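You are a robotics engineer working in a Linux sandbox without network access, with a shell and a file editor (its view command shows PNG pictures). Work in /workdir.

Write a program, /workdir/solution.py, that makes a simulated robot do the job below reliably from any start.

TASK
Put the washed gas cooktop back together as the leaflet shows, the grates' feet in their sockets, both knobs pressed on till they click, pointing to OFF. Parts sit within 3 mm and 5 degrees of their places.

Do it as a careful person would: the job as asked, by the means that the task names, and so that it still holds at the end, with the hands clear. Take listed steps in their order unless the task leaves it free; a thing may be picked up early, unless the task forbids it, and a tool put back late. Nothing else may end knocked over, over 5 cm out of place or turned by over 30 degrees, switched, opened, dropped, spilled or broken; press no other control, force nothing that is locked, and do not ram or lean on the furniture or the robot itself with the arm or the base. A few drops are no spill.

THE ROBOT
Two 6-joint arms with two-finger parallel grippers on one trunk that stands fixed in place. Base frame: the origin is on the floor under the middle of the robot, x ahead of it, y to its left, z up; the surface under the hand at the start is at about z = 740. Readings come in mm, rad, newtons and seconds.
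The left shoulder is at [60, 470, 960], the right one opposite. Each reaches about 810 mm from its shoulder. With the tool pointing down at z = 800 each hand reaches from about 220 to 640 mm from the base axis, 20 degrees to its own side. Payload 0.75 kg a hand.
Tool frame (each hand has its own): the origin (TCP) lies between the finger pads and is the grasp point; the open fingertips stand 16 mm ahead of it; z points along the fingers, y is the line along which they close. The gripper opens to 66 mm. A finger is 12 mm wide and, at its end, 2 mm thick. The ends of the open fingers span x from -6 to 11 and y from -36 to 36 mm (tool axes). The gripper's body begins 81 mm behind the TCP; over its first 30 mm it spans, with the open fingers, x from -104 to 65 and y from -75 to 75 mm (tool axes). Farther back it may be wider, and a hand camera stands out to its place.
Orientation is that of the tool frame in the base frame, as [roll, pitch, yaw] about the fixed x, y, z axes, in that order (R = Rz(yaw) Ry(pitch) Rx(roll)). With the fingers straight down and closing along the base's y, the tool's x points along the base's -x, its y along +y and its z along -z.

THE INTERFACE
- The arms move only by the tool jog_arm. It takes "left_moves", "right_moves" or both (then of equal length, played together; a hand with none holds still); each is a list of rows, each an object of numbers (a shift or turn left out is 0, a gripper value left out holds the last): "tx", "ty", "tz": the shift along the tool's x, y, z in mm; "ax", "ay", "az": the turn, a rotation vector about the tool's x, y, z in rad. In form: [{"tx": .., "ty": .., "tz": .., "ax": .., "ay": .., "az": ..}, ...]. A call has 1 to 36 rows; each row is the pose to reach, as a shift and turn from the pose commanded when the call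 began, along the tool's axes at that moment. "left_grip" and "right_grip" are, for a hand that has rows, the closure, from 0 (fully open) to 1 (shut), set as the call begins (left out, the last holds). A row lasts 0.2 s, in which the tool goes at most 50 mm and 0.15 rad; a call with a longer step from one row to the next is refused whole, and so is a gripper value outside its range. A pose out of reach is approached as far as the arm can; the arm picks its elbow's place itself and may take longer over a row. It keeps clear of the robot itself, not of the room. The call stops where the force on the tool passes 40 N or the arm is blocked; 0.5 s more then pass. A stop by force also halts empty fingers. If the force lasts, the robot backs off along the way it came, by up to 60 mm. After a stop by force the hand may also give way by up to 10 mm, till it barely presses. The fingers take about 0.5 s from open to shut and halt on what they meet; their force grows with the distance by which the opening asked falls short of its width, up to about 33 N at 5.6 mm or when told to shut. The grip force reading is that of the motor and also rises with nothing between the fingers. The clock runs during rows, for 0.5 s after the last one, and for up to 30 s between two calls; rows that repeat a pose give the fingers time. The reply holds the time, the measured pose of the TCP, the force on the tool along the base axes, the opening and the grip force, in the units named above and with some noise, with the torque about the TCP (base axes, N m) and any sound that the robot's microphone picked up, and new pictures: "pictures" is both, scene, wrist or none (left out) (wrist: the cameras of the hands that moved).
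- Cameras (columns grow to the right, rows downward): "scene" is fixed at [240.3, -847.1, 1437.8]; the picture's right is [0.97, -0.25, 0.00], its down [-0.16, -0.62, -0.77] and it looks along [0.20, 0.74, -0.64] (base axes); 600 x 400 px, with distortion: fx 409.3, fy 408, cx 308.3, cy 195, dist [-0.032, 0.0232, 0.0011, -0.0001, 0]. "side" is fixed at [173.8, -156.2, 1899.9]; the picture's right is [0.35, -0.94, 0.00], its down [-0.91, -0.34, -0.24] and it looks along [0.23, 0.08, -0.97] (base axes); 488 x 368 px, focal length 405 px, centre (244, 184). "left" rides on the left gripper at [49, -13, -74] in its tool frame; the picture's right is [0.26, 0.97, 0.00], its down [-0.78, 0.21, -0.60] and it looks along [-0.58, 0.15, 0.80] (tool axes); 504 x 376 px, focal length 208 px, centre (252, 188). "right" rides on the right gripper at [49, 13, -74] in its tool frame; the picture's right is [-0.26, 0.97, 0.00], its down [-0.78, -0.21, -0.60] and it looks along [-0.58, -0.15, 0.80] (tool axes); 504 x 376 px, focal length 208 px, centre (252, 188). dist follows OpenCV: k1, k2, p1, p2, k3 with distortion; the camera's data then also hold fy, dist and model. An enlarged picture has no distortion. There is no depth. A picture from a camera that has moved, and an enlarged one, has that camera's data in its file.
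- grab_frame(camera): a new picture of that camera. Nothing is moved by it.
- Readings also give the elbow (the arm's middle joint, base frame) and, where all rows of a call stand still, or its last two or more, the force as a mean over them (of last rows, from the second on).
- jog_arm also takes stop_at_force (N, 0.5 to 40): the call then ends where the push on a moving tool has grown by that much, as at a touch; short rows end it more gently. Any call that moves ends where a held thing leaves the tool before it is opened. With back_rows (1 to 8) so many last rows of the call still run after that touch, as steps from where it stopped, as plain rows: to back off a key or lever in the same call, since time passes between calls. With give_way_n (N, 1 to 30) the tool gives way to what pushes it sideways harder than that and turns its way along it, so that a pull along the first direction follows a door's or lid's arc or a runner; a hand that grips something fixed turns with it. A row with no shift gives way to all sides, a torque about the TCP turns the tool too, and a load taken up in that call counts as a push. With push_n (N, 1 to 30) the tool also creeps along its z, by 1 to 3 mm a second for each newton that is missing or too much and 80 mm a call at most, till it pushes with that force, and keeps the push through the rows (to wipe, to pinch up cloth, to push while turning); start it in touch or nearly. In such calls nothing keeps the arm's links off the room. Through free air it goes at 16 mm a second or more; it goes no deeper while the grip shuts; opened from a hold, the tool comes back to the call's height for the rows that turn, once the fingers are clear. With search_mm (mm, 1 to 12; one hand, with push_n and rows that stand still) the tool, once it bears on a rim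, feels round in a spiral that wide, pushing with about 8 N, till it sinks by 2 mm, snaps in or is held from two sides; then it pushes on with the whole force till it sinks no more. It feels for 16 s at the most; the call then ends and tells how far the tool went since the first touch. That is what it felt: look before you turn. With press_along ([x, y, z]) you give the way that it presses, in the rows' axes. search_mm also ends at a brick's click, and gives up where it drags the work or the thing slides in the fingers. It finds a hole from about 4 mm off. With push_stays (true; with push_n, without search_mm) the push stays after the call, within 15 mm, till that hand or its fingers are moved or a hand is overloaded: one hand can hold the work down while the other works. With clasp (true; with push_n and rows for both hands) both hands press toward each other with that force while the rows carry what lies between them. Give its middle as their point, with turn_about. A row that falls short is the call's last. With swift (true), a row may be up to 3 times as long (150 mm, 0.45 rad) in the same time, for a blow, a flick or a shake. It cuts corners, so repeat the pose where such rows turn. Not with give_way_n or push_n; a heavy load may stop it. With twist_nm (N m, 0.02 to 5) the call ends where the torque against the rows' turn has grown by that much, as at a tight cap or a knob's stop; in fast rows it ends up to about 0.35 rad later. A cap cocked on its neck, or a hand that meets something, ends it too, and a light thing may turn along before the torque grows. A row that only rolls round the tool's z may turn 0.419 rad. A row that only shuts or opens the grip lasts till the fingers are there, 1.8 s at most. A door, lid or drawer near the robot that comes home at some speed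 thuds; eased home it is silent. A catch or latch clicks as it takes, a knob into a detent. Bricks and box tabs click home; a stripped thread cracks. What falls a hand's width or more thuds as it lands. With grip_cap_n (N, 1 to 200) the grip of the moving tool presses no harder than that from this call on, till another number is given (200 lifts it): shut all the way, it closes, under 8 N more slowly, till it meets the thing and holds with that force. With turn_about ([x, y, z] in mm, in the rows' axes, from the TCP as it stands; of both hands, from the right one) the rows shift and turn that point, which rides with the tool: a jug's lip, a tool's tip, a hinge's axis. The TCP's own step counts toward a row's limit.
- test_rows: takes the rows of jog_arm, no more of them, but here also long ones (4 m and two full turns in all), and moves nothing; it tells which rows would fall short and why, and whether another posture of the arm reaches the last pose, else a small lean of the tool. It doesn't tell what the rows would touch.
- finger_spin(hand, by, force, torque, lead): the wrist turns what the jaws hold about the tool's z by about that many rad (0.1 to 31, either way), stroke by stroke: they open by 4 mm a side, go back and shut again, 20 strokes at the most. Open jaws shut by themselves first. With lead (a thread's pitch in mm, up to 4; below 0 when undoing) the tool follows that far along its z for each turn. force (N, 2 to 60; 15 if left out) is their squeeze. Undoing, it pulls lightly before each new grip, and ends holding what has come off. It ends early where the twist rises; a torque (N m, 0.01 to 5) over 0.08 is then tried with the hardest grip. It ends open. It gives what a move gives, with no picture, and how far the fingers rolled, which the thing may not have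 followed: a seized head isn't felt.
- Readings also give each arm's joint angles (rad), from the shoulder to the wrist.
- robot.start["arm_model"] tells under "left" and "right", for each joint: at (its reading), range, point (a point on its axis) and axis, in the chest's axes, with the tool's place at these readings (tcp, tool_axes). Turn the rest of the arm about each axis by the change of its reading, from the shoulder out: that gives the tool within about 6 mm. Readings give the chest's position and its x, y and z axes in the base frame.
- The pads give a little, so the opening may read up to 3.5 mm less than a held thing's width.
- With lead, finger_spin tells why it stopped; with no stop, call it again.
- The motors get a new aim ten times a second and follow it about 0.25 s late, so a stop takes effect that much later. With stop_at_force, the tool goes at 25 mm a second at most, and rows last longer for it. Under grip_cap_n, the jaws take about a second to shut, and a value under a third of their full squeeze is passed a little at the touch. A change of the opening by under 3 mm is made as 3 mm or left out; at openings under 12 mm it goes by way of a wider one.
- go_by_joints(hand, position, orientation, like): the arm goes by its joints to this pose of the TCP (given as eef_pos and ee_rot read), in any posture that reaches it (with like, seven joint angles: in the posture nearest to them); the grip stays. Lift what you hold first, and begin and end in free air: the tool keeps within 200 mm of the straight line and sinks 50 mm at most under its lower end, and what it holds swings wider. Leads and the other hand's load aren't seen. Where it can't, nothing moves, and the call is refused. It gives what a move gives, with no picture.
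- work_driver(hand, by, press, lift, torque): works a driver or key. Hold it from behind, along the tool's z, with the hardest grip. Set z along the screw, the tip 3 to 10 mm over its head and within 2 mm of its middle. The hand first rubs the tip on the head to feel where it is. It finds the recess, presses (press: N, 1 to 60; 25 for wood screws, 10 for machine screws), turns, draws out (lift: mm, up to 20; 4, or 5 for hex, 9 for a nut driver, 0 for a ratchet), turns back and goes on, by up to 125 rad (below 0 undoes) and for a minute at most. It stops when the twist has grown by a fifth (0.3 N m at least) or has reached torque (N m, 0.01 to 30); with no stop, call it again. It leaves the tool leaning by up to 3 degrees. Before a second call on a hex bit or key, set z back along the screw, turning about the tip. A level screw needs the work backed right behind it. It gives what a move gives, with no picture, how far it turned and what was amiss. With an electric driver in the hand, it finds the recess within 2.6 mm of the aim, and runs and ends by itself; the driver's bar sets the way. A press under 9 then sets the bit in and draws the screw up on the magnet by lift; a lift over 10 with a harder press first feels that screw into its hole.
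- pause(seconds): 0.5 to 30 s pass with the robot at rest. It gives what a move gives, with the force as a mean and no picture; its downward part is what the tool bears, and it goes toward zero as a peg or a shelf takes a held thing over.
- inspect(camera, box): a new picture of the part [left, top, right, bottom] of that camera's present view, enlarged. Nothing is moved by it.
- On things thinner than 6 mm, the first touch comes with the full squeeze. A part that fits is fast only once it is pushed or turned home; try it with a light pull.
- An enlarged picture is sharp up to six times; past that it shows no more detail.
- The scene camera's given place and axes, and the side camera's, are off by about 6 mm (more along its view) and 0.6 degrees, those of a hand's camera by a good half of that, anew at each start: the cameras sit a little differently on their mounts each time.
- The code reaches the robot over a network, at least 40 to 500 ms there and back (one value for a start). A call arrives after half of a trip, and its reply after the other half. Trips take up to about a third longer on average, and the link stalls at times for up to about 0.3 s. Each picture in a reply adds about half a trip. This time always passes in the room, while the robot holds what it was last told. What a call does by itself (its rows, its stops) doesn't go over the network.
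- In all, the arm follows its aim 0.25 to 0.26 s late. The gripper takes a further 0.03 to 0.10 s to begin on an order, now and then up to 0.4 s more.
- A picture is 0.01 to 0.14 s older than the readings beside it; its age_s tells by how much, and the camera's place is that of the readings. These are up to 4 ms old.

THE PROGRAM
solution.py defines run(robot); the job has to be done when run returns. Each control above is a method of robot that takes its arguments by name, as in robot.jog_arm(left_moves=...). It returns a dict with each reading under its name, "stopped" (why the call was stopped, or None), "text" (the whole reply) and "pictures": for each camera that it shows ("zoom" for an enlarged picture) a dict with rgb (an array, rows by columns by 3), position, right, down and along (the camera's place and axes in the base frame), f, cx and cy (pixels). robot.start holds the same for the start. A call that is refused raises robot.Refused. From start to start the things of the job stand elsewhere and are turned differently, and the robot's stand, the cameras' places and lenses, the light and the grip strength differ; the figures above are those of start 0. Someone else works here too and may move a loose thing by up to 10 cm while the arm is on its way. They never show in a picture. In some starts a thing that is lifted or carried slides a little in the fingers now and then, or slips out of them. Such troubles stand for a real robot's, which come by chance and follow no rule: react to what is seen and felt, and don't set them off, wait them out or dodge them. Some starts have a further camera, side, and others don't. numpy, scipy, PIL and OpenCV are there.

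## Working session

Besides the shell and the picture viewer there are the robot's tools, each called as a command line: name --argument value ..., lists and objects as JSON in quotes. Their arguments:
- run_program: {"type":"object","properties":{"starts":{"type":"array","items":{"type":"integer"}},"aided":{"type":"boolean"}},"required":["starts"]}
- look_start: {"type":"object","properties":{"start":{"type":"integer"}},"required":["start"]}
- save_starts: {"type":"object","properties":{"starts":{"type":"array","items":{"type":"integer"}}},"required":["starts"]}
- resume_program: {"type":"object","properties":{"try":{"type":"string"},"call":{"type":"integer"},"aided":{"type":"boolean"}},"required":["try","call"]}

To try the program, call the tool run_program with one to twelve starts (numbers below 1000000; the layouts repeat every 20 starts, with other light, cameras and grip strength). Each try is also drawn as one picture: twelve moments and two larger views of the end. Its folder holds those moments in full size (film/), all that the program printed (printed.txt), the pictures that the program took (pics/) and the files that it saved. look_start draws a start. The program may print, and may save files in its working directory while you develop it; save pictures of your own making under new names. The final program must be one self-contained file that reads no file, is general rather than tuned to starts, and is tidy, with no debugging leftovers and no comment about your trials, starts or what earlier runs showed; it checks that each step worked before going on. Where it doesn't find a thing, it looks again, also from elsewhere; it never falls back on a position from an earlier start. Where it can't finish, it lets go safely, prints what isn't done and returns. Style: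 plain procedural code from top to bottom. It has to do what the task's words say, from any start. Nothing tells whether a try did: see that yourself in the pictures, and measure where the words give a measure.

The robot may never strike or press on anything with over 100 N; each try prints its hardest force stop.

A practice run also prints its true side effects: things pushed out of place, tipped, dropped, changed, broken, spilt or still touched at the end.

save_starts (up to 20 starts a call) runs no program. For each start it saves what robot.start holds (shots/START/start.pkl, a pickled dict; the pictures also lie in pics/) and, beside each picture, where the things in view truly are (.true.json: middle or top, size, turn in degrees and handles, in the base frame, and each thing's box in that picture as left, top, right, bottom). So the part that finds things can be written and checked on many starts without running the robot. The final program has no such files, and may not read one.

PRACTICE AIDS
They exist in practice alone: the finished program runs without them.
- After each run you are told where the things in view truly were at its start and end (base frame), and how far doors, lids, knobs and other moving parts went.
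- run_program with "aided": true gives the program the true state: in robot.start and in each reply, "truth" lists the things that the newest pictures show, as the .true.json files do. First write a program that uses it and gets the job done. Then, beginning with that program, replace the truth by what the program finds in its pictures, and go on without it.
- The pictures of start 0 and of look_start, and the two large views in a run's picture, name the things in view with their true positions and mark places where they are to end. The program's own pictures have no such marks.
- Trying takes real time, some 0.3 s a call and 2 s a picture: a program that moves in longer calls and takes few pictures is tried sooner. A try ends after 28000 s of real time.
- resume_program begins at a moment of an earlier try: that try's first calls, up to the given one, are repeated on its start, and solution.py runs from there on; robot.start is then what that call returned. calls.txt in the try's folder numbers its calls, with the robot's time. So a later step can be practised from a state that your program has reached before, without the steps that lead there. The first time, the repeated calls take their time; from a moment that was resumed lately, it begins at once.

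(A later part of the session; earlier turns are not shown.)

View /workdir/view/a.png

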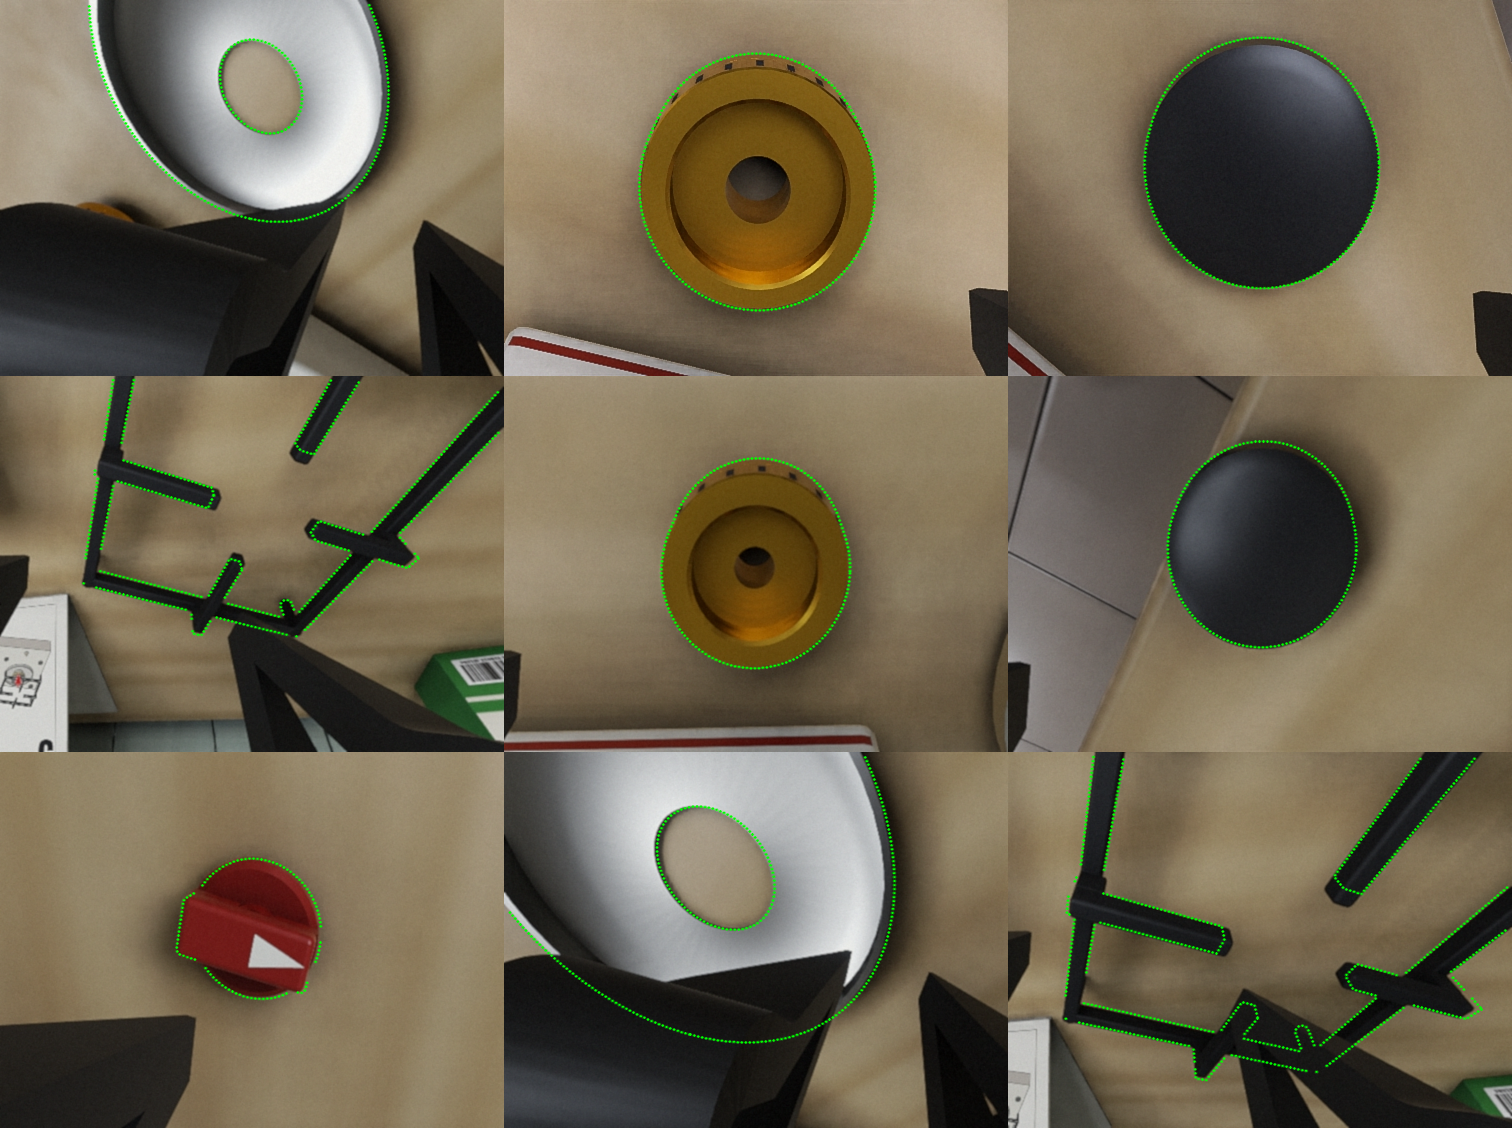

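View /workdir/view/b.png

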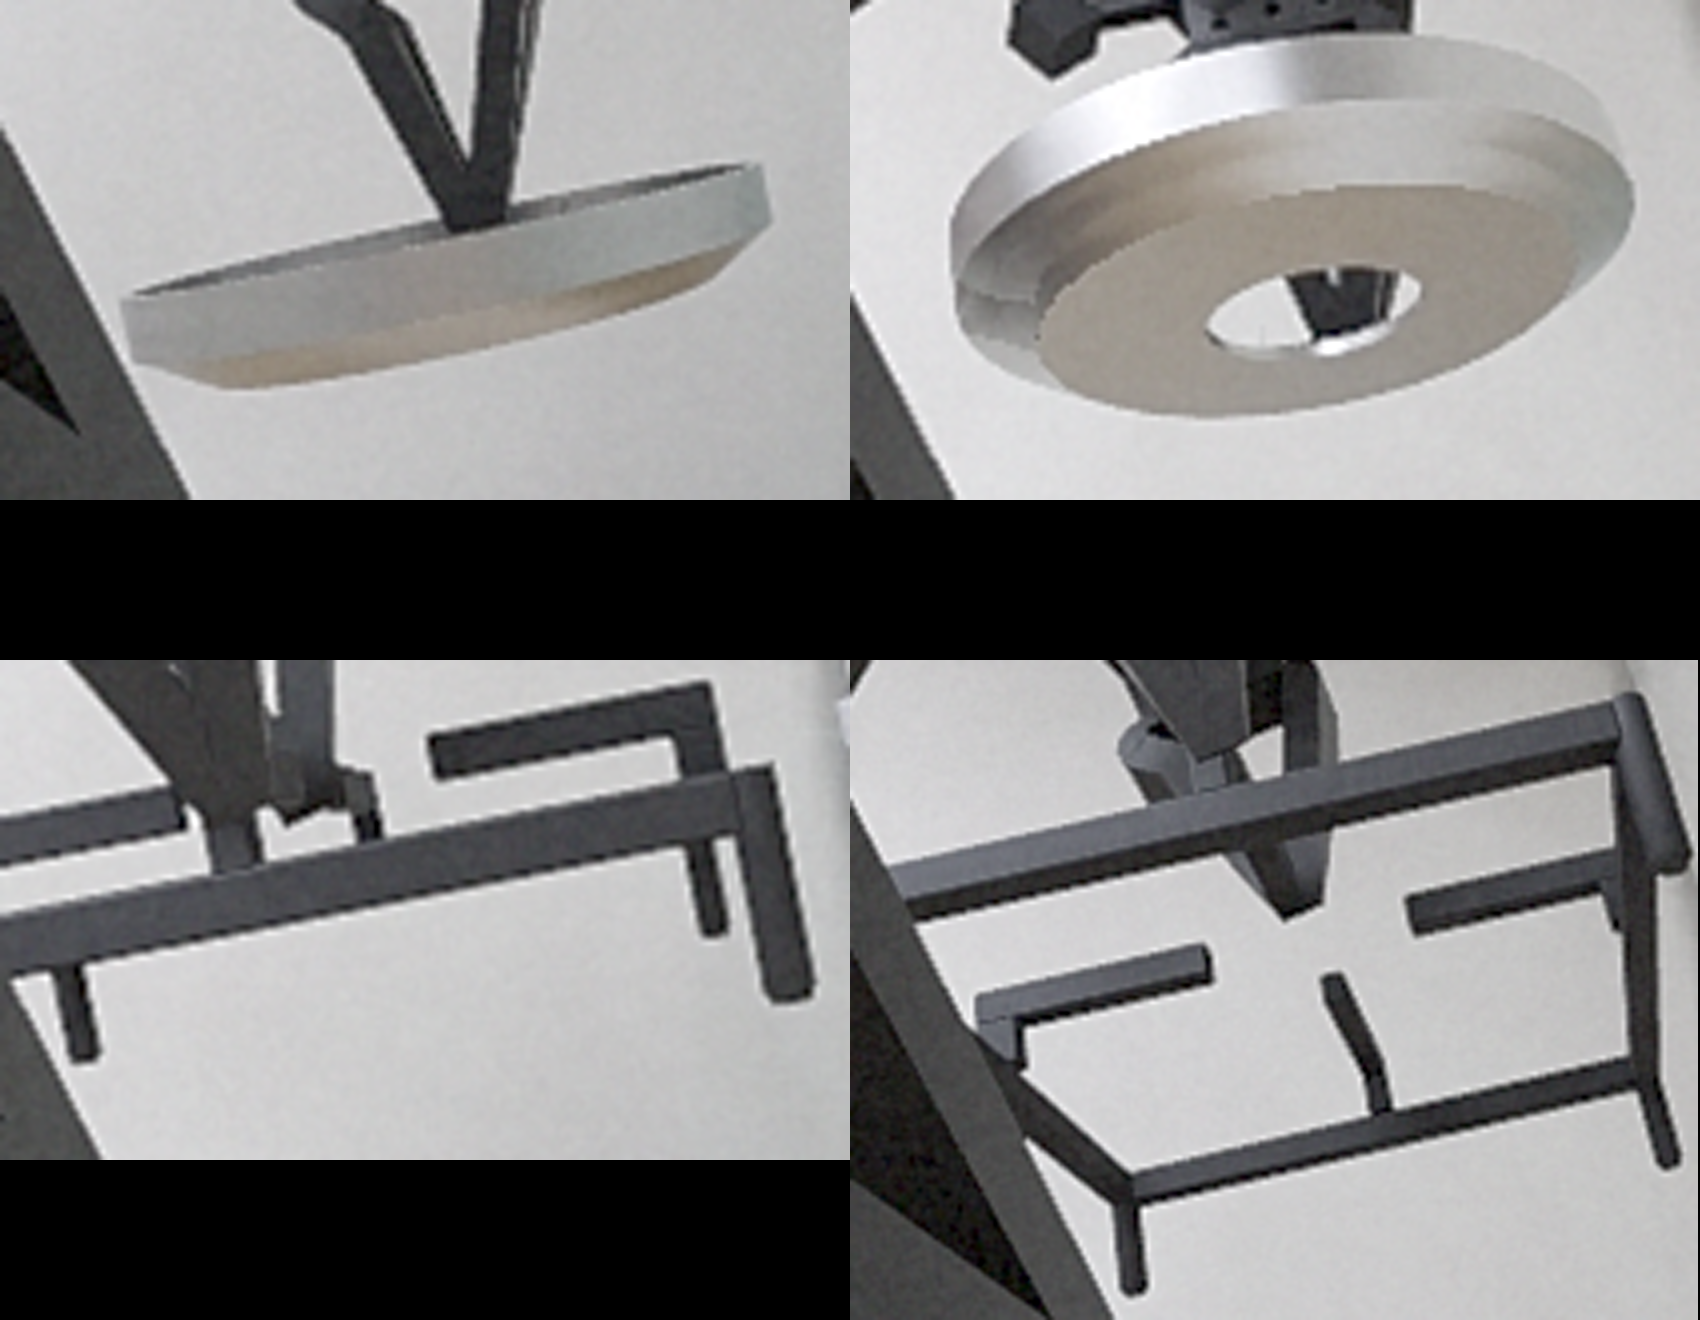

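```bash
cd /workdir && cat dev/c1.py dev/c2.py
```

```text
"""Puts the washed two-burner gas cooktop back together, in the leaflet's order.

Both arms first calibrate themselves on the cooktop with their hand cameras. Each
part is then found, gripped, measured in the fingers, steered onto its place and
checked there. Lengths are in mm, angles in rad, poses are 4 x 4 matrices.
"""
import cv2
import numpy as np
from numpy.linalg import inv, norm
from scipy.ndimage import map_coordinates
from scipy.optimize import least_squares
from scipy.spatial.transform import Rotation


class Trouble(Exception):
    """A step did not work."""


# ---------------------------------------------------------------- poses


def frame(rot=np.eye(3), at=(0, 0, 0)):
    pose = np.eye(4)
    pose[:3, :3], pose[:3, 3] = rot, at
    return pose


def shift(x=0, y=0, z=0):
    return frame(at=(x, y, z))


def turn(x=0, y=0, z=0):
    return frame(cv2.Rodrigues(np.array([x, y, z], float))[0])


def to_step(pose):
    return np.r_[pose[:3, 3], Rotation.from_matrix(pose[:3, :3]).as_rotvec()]


def nudged(pose, step):
    """The pose shifted and turned in place, along the base axes."""
    return frame(turn(*step[3:])[:3, :3] @ pose[:3, :3], pose[:3, 3] + step[:3])


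def gap(a, b):
    """The step, along the base axes, that leads from pose b to pose a."""
    return to_step(frame(a[:3, :3] @ b[:3, :3].T, a[:3, 3] - b[:3, 3]))


def moved(pose, points):
    return np.asarray(points, float) @ pose[:3, :3].T + pose[:3, 3]


def heading_of(pose):
    return np.arctan2(pose[1, 0], pose[0, 0])


def lean_of(pose):
    return np.arccos(np.clip(pose[2, 2], -1, 1))


def tool_at(at, heading, lean):
    """The tool pointing down, leaning forward along the heading, its camera behind."""
    return shift(*at) @ turn(z=heading) @ turn(y=np.pi - lean)


def wrap(angle, period=2 * np.pi):
    return (angle + period / 2) % period - period / 2


# ---------------------------------------------------------------- arms

JOINTS = [0, 1, 3, 4, 5, 6]
AXES = (2, 1, 1, 2, 1, 2)
WAIST, SHOULDER, ELBOW, TWIST, WRIST, ROLL = range(6)
ROW_KEYS = ("tx", "ty", "tz", "ax", "ay", "az")
OPEN = 66.0
STRETCH = 596.0
SAG = np.array([0, 0.010, 0.006, 0, 0, 0])


def new_arm(robot, name):
    """An arm's record. Its joint angles are counted so that both arms are alike."""
    model, side = robot.start["arm_model"][name], 1 if name == "left" else -1
    chain = np.array([model["point"][1], model["point"][3], model["point"][5], model["tcp"]])
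    upper, forearm, hand = norm(np.diff(chain, axis=0), axis=1)
    crook = np.arccos((chain[1, 2] - chain[0, 2]) / upper) - model["at"][1]
    lens = np.array([[0.256 * side, 0.9667, 0], [-0.7759, 0.2055 * side, -0.5964],
                     [-0.5765, 0.1527 * side, 0.8027]])
    mount = frame(Rotation.from_matrix(lens.T).as_matrix(), (48.7, -12.9 * side, -73.7))
    arm = dict(
        robot=robot, name=name, side=side, links=(0, upper, forearm, 0, hand, 0),
        shoulder=chain[0] + [0, 0, round(robot.start["chest position"][2], -1)],
        signs=np.array([-side, 1, 1, -side, 1, -side]), zero=np.array([0, crook, -crook, 0, 0, 0]),
        told_mount=mount, mount=mount, offset=np.zeros(6), held=None, anchored=False)
    limits = np.array(model["range"])[JOINTS].T + arm["zero"]
    arm["lowest"], arm["highest"] = limits[0] + 0.03, limits[1] - 0.03
    read(arm, robot.start)
    arm["aim"] = arm["q"].copy()
    return arm


def forward(arm, q):
    """The tool's pose and the Jacobian at these joint angles."""
    pose, axes, points = shift(*arm["shoulder"]), [], []
    for axis, angle, length in zip(AXES, q, arm["links"]):
        axes.append(pose[:3, axis])
        points.append(pose[:3, 3])
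        pose = pose @ turn(*np.eye(3)[axis] * angle) @ shift(z=length)
    return pose, np.vstack([np.cross(axes, pose[:3, 3] - points).T, np.transpose(axes)])


def joints_for(arm, pose):
    """The joint angles for a pose, elbow up and wrist bent down; a stretched arm if it is too far."""
    _, upper, forearm, _, hand, _ = arm["links"]
    wrist = pose[:3, 3] - hand * pose[:3, 2] - arm["shoulder"]
    waist = np.arctan2(wrist[1], wrist[0])
    elbow = np.arccos(np.clip((wrist @ wrist - upper ** 2 - forearm ** 2) / (2 * upper * forearm), -1, 1))
    shoulder = (np.arctan2(norm(wrist[:2]), wrist[2])
                - np.arctan2(forearm * np.sin(elbow), upper + forearm * np.cos(elbow)))
    rest = ((turn(z=waist) @ turn(y=shoulder + elbow)).T @ pose)[:3, :3]
    return np.array([waist, shoulder, elbow, np.arctan2(rest[1, 2], rest[0, 2]), lean_of(rest),
                     np.arctan2(rest[2, 1], -rest[2, 0])])


def note_pose(arm, told, q):
    """Keeps the joint angles near q that give the pose which the robot tells."""
    scale = np.array([1, 1, 1, 200, 200, 200])
    for _ in range(2):
        now, jac = forward(arm, q)
        jac = jac * scale[:, None]
        q = q + np.linalg.solve(jac.T @ jac + 900 * np.eye(6), jac.T @ (gap(told, now) * scale))
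    arm["q"] = q


def read(arm, reply):
    name = arm["name"]
    told = frame(Rotation.from_euler("xyz", reply[name + "_ee_rot"]).as_matrix(), reply[name + "_eef_pos"])
    note_pose(arm, told, np.array(reply[name + "_joint angles"])[JOINTS] * arm["signs"] + arm["zero"])
    arm["opening"] = reply[name + "_opening"]
    arm["force"] = np.array(reply[name + "_wrist_force"])
    return reply


def tool_pose(arm):
    """Where the tool truly is, by the calibration."""
    return forward(arm, arm["q"] + arm["offset"])[0]


def anchor(arm):
    """In free air: gives the arm an absolute aim, so that later rows count from a known pose."""
    pose = forward(arm, arm["aim"])[0]
    like = np.insert((arm["aim"] - arm["zero"]) * arm["signs"], 2, 0)
    read(arm, arm["robot"].go_by_joints(
        hand=arm["name"], position=pose[:3, 3].tolist(), like=like.tolist(),
        orientation=Rotation.from_matrix(pose[:3, :3]).as_euler("xyz").tolist()))
    arm["anchored"] = True


def send(arm, aims, grip=None, **options):
    """Plays these joint aims, one a row, and returns the last reply."""
    name = arm["name"]
    if grip is not None:
        options[name + "_grip"] = float(grip)
    for first in range(0, len(aims), 36):
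        part = aims[first:first + 36]
        back = inv(forward(arm, arm["aim"])[0])
        rows = [dict(zip(ROW_KEYS, to_step(back @ forward(arm, q)[0]).tolist())) for q in part]
        reply = read(arm, arm["robot"].jog_arm(**{name + "_moves": rows}, **options))
        arm["aim"] = (arm["q"] if reply["stopped"] else part[-1]).copy()
        if reply["stopped"]:
            arm["anchored"] = False
            break
    return reply


def steps_between(arm, first, last, pace):
    """Joint aims from first to last, at most pace mm a row."""
    probes = [forward(arm, first + (last - first) * k / 2)[0] for k in range(3)]
    steps = np.array([gap(a, b) for a, b in zip(probes, probes[1:])])
    rows = 2 * max(norm(steps[:, :3], axis=1).max() / pace, norm(steps[:, 3:], axis=1).max() / 0.13)
    return list(np.linspace(first, last, int(rows) + 2)[1:])


def drive(arm, path, pace=40, **options):
    """Goes through these true joint angles, leading the shoulder by what its friction costs."""
    aims, shoulder, aim = [], arm["q"][SHOULDER], arm["aim"]
    for goal in path:
        goal = goal - arm["offset"]
        new = goal - SAG
        if goal[SHOULDER] < shoulder:
            new[SHOULDER] -= 0.018 + 0.018 * np.sin(goal[SHOULDER])
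        aims += steps_between(arm, aim, new, pace)
        shoulder, aim = goal[SHOULDER], new
    return send(arm, aims + aims[-1:], **options)


def to_polar(arm, pose):
    """A pose as the wrist's bearing, radius and height and the tool's heading, roll and lean."""
    wrist = pose[:3, 3] - arm["links"][WRIST] * pose[:3, 2] - arm["shoulder"]
    bearing = np.arctan2(wrist[1], wrist[0])
    upright = turn(z=-bearing) @ pose @ turn(y=np.pi)
    return np.r_[bearing, norm(wrist[:2]), wrist[2], Rotation.from_matrix(upright[:3, :3]).as_euler("ZXY")]


def from_polar(arm, polar):
    rot = Rotation.from_euler("ZXY", polar[3:]).as_matrix()
    return (shift(*arm["shoulder"]) @ turn(z=polar[0]) @ frame(rot, (polar[1], 0, polar[2]))
            @ turn(y=np.pi) @ shift(z=arm["links"][WRIST]))


def glide(arm, *goals, pace=20, **options):
    """Takes the tool through these poses, swinging about the shoulder."""
    last, path = to_polar(arm, tool_pose(arm)), []
    for goal in goals:
        polar = to_polar(arm, goal)
        count = int(norm((polar - last) * [last[1] + 100, 1, 1, 180, 180, 180]) / pace) + 1
        path += [joints_for(arm, from_polar(arm, p)) for p in np.linspace(last, polar, count + 1)[1:]]
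        last = polar
    return drive(arm, path, pace=min(45, pace + 20), **options)


def raised(arm, pose, height, radius=STRETCH):
    """The pose lifted, and drawn in towards the shoulder as far as that needs."""
    polar = to_polar(arm, shift(z=height) @ pose)
    polar[1] = min(polar[1], radius, np.sqrt(STRETCH ** 2 - polar[2] ** 2))
    return from_polar(arm, polar)


def miss(arm, goal, point):
    return gap(goal @ shift(*point), tool_pose(arm) @ shift(*point))


def steer(arm, error, point, **options):
    """Makes one small step of a point of the tool.

    The shoulder, which sticks hard, is only ever lowered. Rocking the wrist a
    little makes the arm take up steps that are otherwise too small for it.
    """
    now, jac = forward(arm, arm["q"] + arm["offset"])
    jac[:3] += np.cross(jac[3:].T, now[:3, :3] @ point).T
    scale, damping = np.array([1, 1, 1, 60, 60, 150]), np.array([5.0, 25, 25, 3, 3, 3])
    jac *= scale[:, None]
    step = np.linalg.solve(jac.T @ jac + np.diag(damping ** 2), jac.T @ (error * scale))
    if step[SHOULDER] < 0:
        damping[SHOULDER] = 1e5
        step = np.linalg.solve(jac.T @ jac + np.diag(damping ** 2), jac.T @ (error * scale))
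    aim = arm["aim"] + step
    if step[SHOULDER] > 0.001:
        aim[SHOULDER] = max(aim[SHOULDER], arm["q"][SHOULDER] + step[SHOULDER] - 0.02)
    rocking = [aim + 0.006 * np.eye(6)[ROLL], aim] * 5
    return send(arm, steps_between(arm, arm["aim"], aim, 12) + rocking + [aim], **options)


def settle(arm, goal, point=(0, 0, 0), within=0.7, height=1.0, tries=10):
    """Works a point of the tool down onto its place in the goal pose. Returns what is left."""
    for _ in range(tries):
        error = miss(arm, goal, point)
        if norm(error[:2]) < within and abs(error[2]) < height and abs(error[5]) < 0.008:
            break
        steer(arm, error * 0.75, point)
    return miss(arm, goal, point)


def set_grip(arm, opening, rows=4, **options):
    return send(arm, [arm["aim"]] * rows, grip=1 - opening / OPEN, **options)
```

```bash
cd /workdir && cat dev/c3.py
```

```text
# ---------------------------------------------------------------- shapes
# A shape is a list of convex pieces. A piece's tone names the colour mix in which
# it is darker than what lies round it; pieces with no tone only hide things.

TABLE, DECK = 740.0, 802.0
BURNERS = {"left": (-100, 30), "right": (100, 30)}
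VALVES = {"left": (-100, -97), "right": (100, -97)}
FOOT = 77.0
TONES = {"black": (1, 0, 0), "grey": (0.33, 0.33, 0.33), "white": (0, 0, -1), "brass": (0, -0.6, 1),
         "red": (-0.6, 1, 0), "steel": (1, 0, -1), "wood": (-1, 0, 1)}


def piece(points, tone=None, solid=True, keep=None, spacing=4):
    return dict(points=np.array(points, float), tone=tone, solid=solid, keep=keep, spacing=spacing)


def lathe(profile, at=(0, 0), count=60):
    angles = np.arange(count) * 2 * np.pi / count
    return np.vstack([np.c_[at[0] + r * np.cos(angles), at[1] + r * np.sin(angles), np.full(count, z)]
                      for r, z in profile])


def block(low, high, rounding=0):
    ways = lathe([(np.cos(a), np.sin(a)) for a in np.radians(np.arange(-82.5, 90, 15))], count=24)
    ways = moved(turn(z=np.radians(7.5)), ways)
    corners = np.where(ways > 0, np.array(high) - rounding, np.array(low) + rounding)
    return np.unique(corners + rounding * ways, axis=0)


def cooktop_shape():
    shape = [piece(block((-200, -125, -60), (200, 125, 0), 5), "white", False, lambda p: p[:, 2] > -8, 12)]
    for side, (u, v) in BURNERS.items():
        for a, b in ((-1, -1), (-1, 1), (1, -1), (1, 1)):
            shape.append(piece(lathe([(9.35, 0), (9.35, 6.4), (9.05, 6.7)], (u + a * FOOT, v + b * FOOT), 36), "grey"))
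        shape.append(piece(lathe([(19, 0), (19, 20), (17, 22)], (u, v)), "grey"))
        shape.append(piece(lathe([(9, 0), (9, 2)], VALVES[side], 36), "grey", False))
        shape.append(piece(lathe([(3, 0), (3, 20), (1.5, 22)], VALVES[side], 12)))
    return shape


def finger_shape(opening):
    blade = [(8.91, -0.43, 14.92), (-0.87, -0.43, 14.73), (8.91, 1.32, 14.92), (-0.87, 1.32, 14.73),
             (20.8, 2.4, -45), (20.8, 28.1, -45), (-26.1, 6.6, -55), (-26.1, 10, -55)]
    root = np.vstack([lathe([(13, -1), (13, 34)], count=16)[:, [0, 2, 1]] + [21, 0, -58],
                      block((-28, 0, -75), (28, 34, -60))])
    shape = []
    for side in (-1, 1):
        shape.append(piece((np.array(blade) + [0, opening / 2, 0]) * [1, side, 1], "black",
                           keep=lambda p: p[:, 2] > np.where(p[:, 0] > 3, -25, -45)))
        shape.append(piece((root + [0, opening / 2, 0]) * [1, side, 1]))
    return shape


COOKTOP = cooktop_shape()


# ---------------------------------------------------------------- seeing


def photo(arm):
    """A picture from the arm's camera, with its true pose and the fingers blanked out."""
    told = arm["robot"].grab_frame(camera=arm["name"])["pictures"][arm["name"]]
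    axes = Rotation.from_matrix(np.c_[told["right"], told["down"], told["along"]]).as_matrix()
    note_pose(arm, frame(axes, told["position"]) @ inv(arm["told_mount"]), arm["q"])
    picture = dict(rgb=told["rgb"], f=told["f"], centre=np.array([told["cx"], told["cy"]]), q=arm["q"],
                   pose=tool_pose(arm) @ arm["mount"], hidden=np.zeros(told["rgb"].shape[:2], np.uint8))
    return hiding(picture, [(finger_shape(arm["opening"]), tool_pose(arm))])


def pixels(picture, seen):
    return seen[..., :2] / np.maximum(seen[..., 2:], 3) * picture["f"] + picture["centre"]


def hiding(picture, things, margin=4):
    """The picture with these (shape, pose) pairs blanked out."""
    hidden = np.zeros_like(picture["hidden"])
    for shape, pose in things:
        for part in shape:
            seen = moved(inv(picture["pose"]) @ pose, part["points"])
            if part["solid"] and seen[:, 2].max() > 3:
                cv2.fillConvexPoly(hidden, cv2.convexHull(pixels(picture, seen).astype(np.int32)), 1)
    return dict(picture, hidden=picture["hidden"] | cv2.dilate(hidden, np.ones((2 * margin + 1,) * 2, np.uint8)))


def toned(picture, tone):
    if tone not in picture:
        picture[tone] = cv2.GaussianBlur(picture["rgb"].astype(np.float32) @ np.float32(TONES[tone]), (0, 0), 0.8)
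    return picture[tone]


def outline(picture, shape, pose):
    """Points on the shape's visible outlines: their pieces, places in the shape, pixels and normals."""
    view, found, covers = inv(picture["pose"]) @ pose, [np.zeros((0, 8))], []
    for index, part in enumerate(shape):
        seen = moved(view, part["points"])
        if seen[:, 2].min() < 8:
            continue
        flat = pixels(picture, seen)
        first = cv2.convexHull(flat.astype(np.float32), returnPoints=False).ravel()
        second = np.roll(first, -1)
        edges = flat[second] - flat[first]
        lengths = norm(edges, axis=1) + 1e-9
        normals, ends = np.c_[edges[:, 1], -edges[:, 0]] / lengths[:, None], np.cumsum(lengths)
        if part["solid"]:
            covers.append((index, normals, (flat[first] * normals).sum(1)))
        if part["tone"]:
            along = np.arange(0.5, ends[-1], np.clip(ends[-1] / 12, 2, part["spacing"]))
            edge = np.searchsorted(ends, along)
            share = ((along - ends[edge]) / lengths[edge] + 1)[:, None]
            near, far = seen[first[edge], 2:], seen[second[edge], 2:]
            true_share = share * near / (share * near + (1 - share) * far)
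            places = part["points"][first[edge]] * (1 - true_share) + part["points"][second[edge]] * true_share
            rows = np.c_[np.full(len(edge), index), places, flat[first[edge]] + share * edges[edge], normals[edge]]
            found.append(rows[part["keep"](places)] if part["keep"] else rows)
    rows = np.vstack(found)
    rows = rows[((rows[:, 4:6] > 4) & (rows[:, 4:6] < np.array(picture["hidden"].shape[::-1]) - 4)).all(1)]
    rows = rows[picture["hidden"][rows[:, 5].astype(int), rows[:, 4].astype(int)] == 0]
    for index, normals, levels in covers:
        rows = rows[(rows[:, 0] == index) | ((rows[:, 4:6] @ normals.T - levels).max(1) > 2.5)]
    return rows[:, 0].astype(int), rows[:, 1:4], rows[:, 4:6], rows[:, 6:]


def find_edges(picture, tones, spots, normals, reach):
    """How far out along each normal the picture's edge lies, and how strong it is."""
    out = np.arange(-reach - 1, reach + 1.01, 0.5)
    across = np.array([-1, 0, 1])[:, None, None, None] * (normals[:, None, ::-1] * [-1, 1])
    probes = spots[:, None] + out[:, None] * normals[:, None] + across - 0.5
    values = np.zeros(probes.shape[1:3])
    for tone in set(tones):
        at = probes[:, tones == tone]
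        values[tones == tone] = map_coordinates(toned(picture, tone), [at[..., 1], at[..., 0]], order=1,
                                                mode="nearest").mean(0)
    slope, out, each = values[:, 2:] - values[:, :-2], out[1:-1], np.arange(len(spots))
    peaks = np.where((slope[:, 1:-1] >= slope[:, :-2]) & (slope[:, 1:-1] >= slope[:, 2:]), slope[:, 1:-1], 0)
    best = np.argmax(peaks * (1 - 0.5 * (out[1:-1] / reach) ** 2), 1) + 1
    before, peak, after = slope[each, best - 1], slope[each, best], slope[each, best + 1]
    fine = np.clip(0.5 * (before - after) / np.minimum(before - 2 * peak + after, -1e-6), -1, 1)
    return out[best] + 0.5 * fine, peaks[each, best - 1]


def fit(pictures, shape, start, slack, reaches=(10, 6, 4, 3)):
    """Moves a shape from its start pose until its outlines lie on the pictures' edges.

    slack tells how far it may well be off, as a step. Returns the pose and the share
    of the outlines that have an edge under them.
    """
    pose, prior = start, np.diag(1 / np.square(slack))
    for reach in reaches:
        matches, count = [], 0
        for picture in pictures:
            parts, places, spots, normals = outline(picture, shape, pose)
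            if len(parts):
                offs, strengths = find_edges(picture, np.array([shape[k]["tone"] for k in parts]), spots, normals, reach)
                good, count = strengths > 3, count + len(parts)
                matches.append((picture, places[good], (spots + offs[:, None] * normals)[good], normals[good]))
        if count < 12:
            return start, 0.0
        for sharpness in (2, 3, 4, 6):
            slopes, errors = [], []
            for picture, places, edges, normals in matches:
                seen = moved(inv(picture["pose"]) @ pose, places)
                errors.append(((edges - pixels(picture, seen)) * normals).sum(1))
                pull = np.c_[normals, -(normals * seen[:, :2]).sum(1) / seen[:, 2]] * picture["f"] / seen[:, 2:]
                pull = pull @ picture["pose"][:3, :3].T
                slopes.append(np.c_[pull, np.cross(places @ pose[:3, :3].T, pull)])
            slopes, errors = np.vstack(slopes), np.concatenate(errors)
            weights = 1 / (1 + (errors / max(0.7, reach / sharpness)) ** 2) ** 2
            pose = nudged(pose, np.linalg.solve(slopes.T @ (slopes * weights[:, None]) + prior,
                                                slopes.T @ (weights * errors) - prior @ gap(pose, start)))
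    return pose, (abs(errors) < 1).sum() / count


def directions(image, blur):
    """The image's slopes, cut down to about unit length at clear edges."""
    image = cv2.GaussianBlur(image, (0, 0), blur)
    slopes = np.array([cv2.Sobel(image, cv2.CV_32F, 1, 0), cv2.Sobel(image, cv2.CV_32F, 0, 1)]) / 8
    return slopes / (norm(slopes, axis=0) + 8 / blur)


def slid(picture, shape, pose, reach=25):
    """The pose swung about the camera to where the outlines best meet the picture's edges."""
    parts, _, spots, normals = outline(picture, shape, pose)
    if not len(parts):
        return pose
    fields = {tone: np.pad(directions(toned(picture, tone), 1.5), ((0, 0), (reach, reach), (reach, reach)))
              for tone in {shape[k]["tone"] for k in parts}}
    votes = 0
    for k, (u, v), normal in zip(parts, spots.astype(int), normals):
        window = fields[shape[k]["tone"]][:, v:v + 2 * reach + 1, u:u + 2 * reach + 1]
        votes = votes + np.maximum(0, np.tensordot(normal, window, 1)) ** 2
    move = np.array(np.unravel_index(votes.argmax(), votes.shape))[::-1] - reach
    old, new = (np.r_[(spots.mean(0) + m - picture["centre"]) / picture["f"], 1] for m in (0, move))
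    return picture["pose"] @ turn(*np.cross(old / norm(old), new / norm(new))) @ inv(picture["pose"]) @ pose


def candidates(picture, shape, base, level, headings, count):
    """Likely poses of a shape that stands at height base, from a plan view cut at level above it."""
    cell, reach = 2.0, 480
    corner = picture["pose"][:2, 3] + 150 * picture["pose"][:2, 2] - reach
    ticks = (np.arange(2 * reach / cell) + 0.5) * cell
    ground = np.dstack([*np.meshgrid(corner[0] + ticks, corner[1] + ticks), np.full((len(ticks),) * 2, base + level)])
    seen = moved(inv(picture["pose"]), ground)
    at = np.float32(pixels(picture, seen) - 0.5)
    shown = (cv2.remap(1 - picture["hidden"], at, None, cv2.INTER_NEAREST) > 0) & (seen[..., 2] > 20)
    shown = cv2.erode(np.uint8(shown), np.ones((3, 3), np.uint8))
    tones = {part["tone"] for part in shape} - {None}
    fields = {tone: np.float32(directions(cv2.remap(toned(picture, tone), at, None, cv2.INTER_LINEAR), 1.5) * shown)
              for tone in tones}
    half = int(max(norm(part["points"][:, :2], axis=1).max() for part in shape) / cell) + 6
    above = dict(pose=shift(z=-1e5), f=1e5 / cell, centre=np.array([half + 0.5] * 2),
                 hidden=np.zeros((2 * half + 1,) * 2, np.uint8))
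    votes = np.zeros((len(headings), *shown.shape), np.float32)
    for vote, heading in zip(votes, headings):
        parts, _, spots, normals = outline(above, shape, turn(z=heading))
        for tone in tones:
            mine = np.array([shape[k]["tone"] == tone for k in parts])
            for axis in (0, 1):
                stamp = np.zeros(above["hidden"].shape, np.float32)
                np.add.at(stamp, tuple(spots[mine, ::-1].astype(int).T), normals[mine, axis] / len(parts))
                vote += cv2.filter2D(fields[tone][axis], -1, stamp, borderType=cv2.BORDER_CONSTANT)
    best, poses = votes.max(0), []
    while len(poses) < count and best.max() > 0.15:
        v, u = np.unravel_index(best.argmax(), best.shape)
        poses.append(shift(*ground[v, u, :2], base) @ turn(z=headings[votes[:, v, u].argmax()]))
        cv2.circle(best, (int(u), int(v)), 12, 0, -1)
    return poses


# ---------------------------------------------------------------- calibration

LOOSE = (12, 12, 12, 0.05, 0.05, 0.05)
CALIBRATION_VIEWS = ((400, 130, 1030, -35, 0), (440, 120, 930, 0, 5), (440, 140, 930, -80, 5),
                     (520, 110, 900, -35, 25), (470, 40, 930, -45, 15), (340, 220, 960, -20, 20))


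def view_pose(arm, view):
    """A view given for the left arm, in mm and degrees, as a pose of this arm."""
    x, y, z, heading, lean = view
    return tool_at((x, y * arm["side"], z), np.radians(heading) * arm["side"], np.radians(lean))


def park(arm):
    travel(arm, view_pose(arm, (280, 500, 1080, 0, 10)))


def travel(arm, goal, floor=930):
    """Takes the hand to a pose with the tool above floor on the way, drawn in where it swings far."""
    start = tool_pose(arm)
    far = norm(start[:2, 3] - goal[:2, 3]) > 120
    ways = [raised(arm, pose, max(0, floor - pose[2, 3]), radius)
            for pose, radius in ((start, STRETCH), (start, 440), (goal, 440), (goal, STRETCH))]
    reply = glide(arm, *(ways if far else ways[::3]), goal, pace=28)
    if reply["stopped"]:
        raise Trouble("the %s arm was stopped on its way: %s" % (arm["name"], reply["stopped"]))
    if not arm["anchored"]:
        anchor(arm)


def sight_fingers(arm):
    """Finds from the fingers' outlines how the camera truly sits on the hand."""
    mounts = []
    for opening in (20, OPEN):
        set_grip(arm, opening)
        picture, fingers = photo(arm), finger_shape(arm["opening"])
        picture["hidden"][:] = 0
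        pose, score = fit([picture], fingers, slid(picture, fingers, tool_pose(arm)), (6, 6, 6, 0.01, 0.01, 0.01))
        if score > 0.5:
            mounts.append(inv(pose) @ picture["pose"])
            arm["mount"] = nudged(mounts[0], gap(mounts[-1], mounts[0]) / 2)
    arm["mount_slack"] = 0.4 if mounts else 4


def sight_cooktop(picture, expected=None):
    """The cooktop's pose as this picture shows it, or None."""
    tries = [] if expected is None else [slid(picture, COOKTOP, expected)]
    for search in (False, True):
        if search:
            tries = candidates(picture, COOKTOP, DECK, 3, np.radians(np.arange(-120, -59, 3)), 4)
        fits = [fit([picture], COOKTOP, pose, LOOSE, (12, 8, 5, 3, 3)) for pose in tries]
        pose, score = max(fits, key=lambda f: f[1], default=(None, 0))
        if score > 0.65:
            return pose
    return None


def calibrate(world):
    """Finds the cooktop, the joints' zero errors and the cameras' mounts, all from views of the cooktop."""
    arms, sights = world["arms"], []
    for index, arm in enumerate(arms):
        pose = None
        for view in CALIBRATION_VIEWS:
            travel(arm, view_pose(arm, view))
            if "mount_slack" not in arm:
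                sight_fingers(arm)
            picture = photo(arm)
            found = sight_cooktop(picture, pose)
            keep("cal", picture, hand=index, found=found, mount=arm["mount"], aim=arm["aim"])
            if found is not None:
                pose = found
                sights.append((index, picture["q"], inv(picture["pose"]) @ pose))
        park(arm)
        if sum(sight[0] == index for sight in sights) < 3:
            raise Trouble("the %s camera does not find the cooktop" % arm["name"])

    def errors(x):
        cooktop, out = shift(x[24], x[25], DECK) @ turn(z=x[26]), []
        for index, q, seen in sights:
            arm, own = arms[index], x[12 * index:12 * index + 12]
            camera = forward(arm, q + own[:6])[0] @ nudged(arm["mount"], own[6:])
            out.append(gap(cooktop @ inv(seen), camera) / np.repeat([0.4, 0.0013], 3))
        slacks = [np.r_[[0.04] * 6, [arm["mount_slack"]] * 3, [0.005] * 3] for arm in arms]
        return np.r_[np.ravel(out), x[:24] / np.ravel(slacks)]

    x = least_squares(errors, np.r_[np.zeros(24), pose[:2, 3], heading_of(pose)], x_scale="jac").x
    x = least_squares(errors, x, x_scale="jac", loss="soft_l1", f_scale=2).x
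    for arm, own in zip(arms, x[:24].reshape(2, 12)):
        arm["offset"], arm["mount"] = own[:6], nudged(arm["mount"], own[6:])
    world["cooktop"] = shift(x[24], x[25], DECK) @ turn(z=x[26])
    trace("calibrated", len(sights), np.degrees(x[:6]), np.degrees(x[12:18]), x[24:26], np.degrees(x[26]), np.sqrt(np.mean(errors(x) ** 2)))
```

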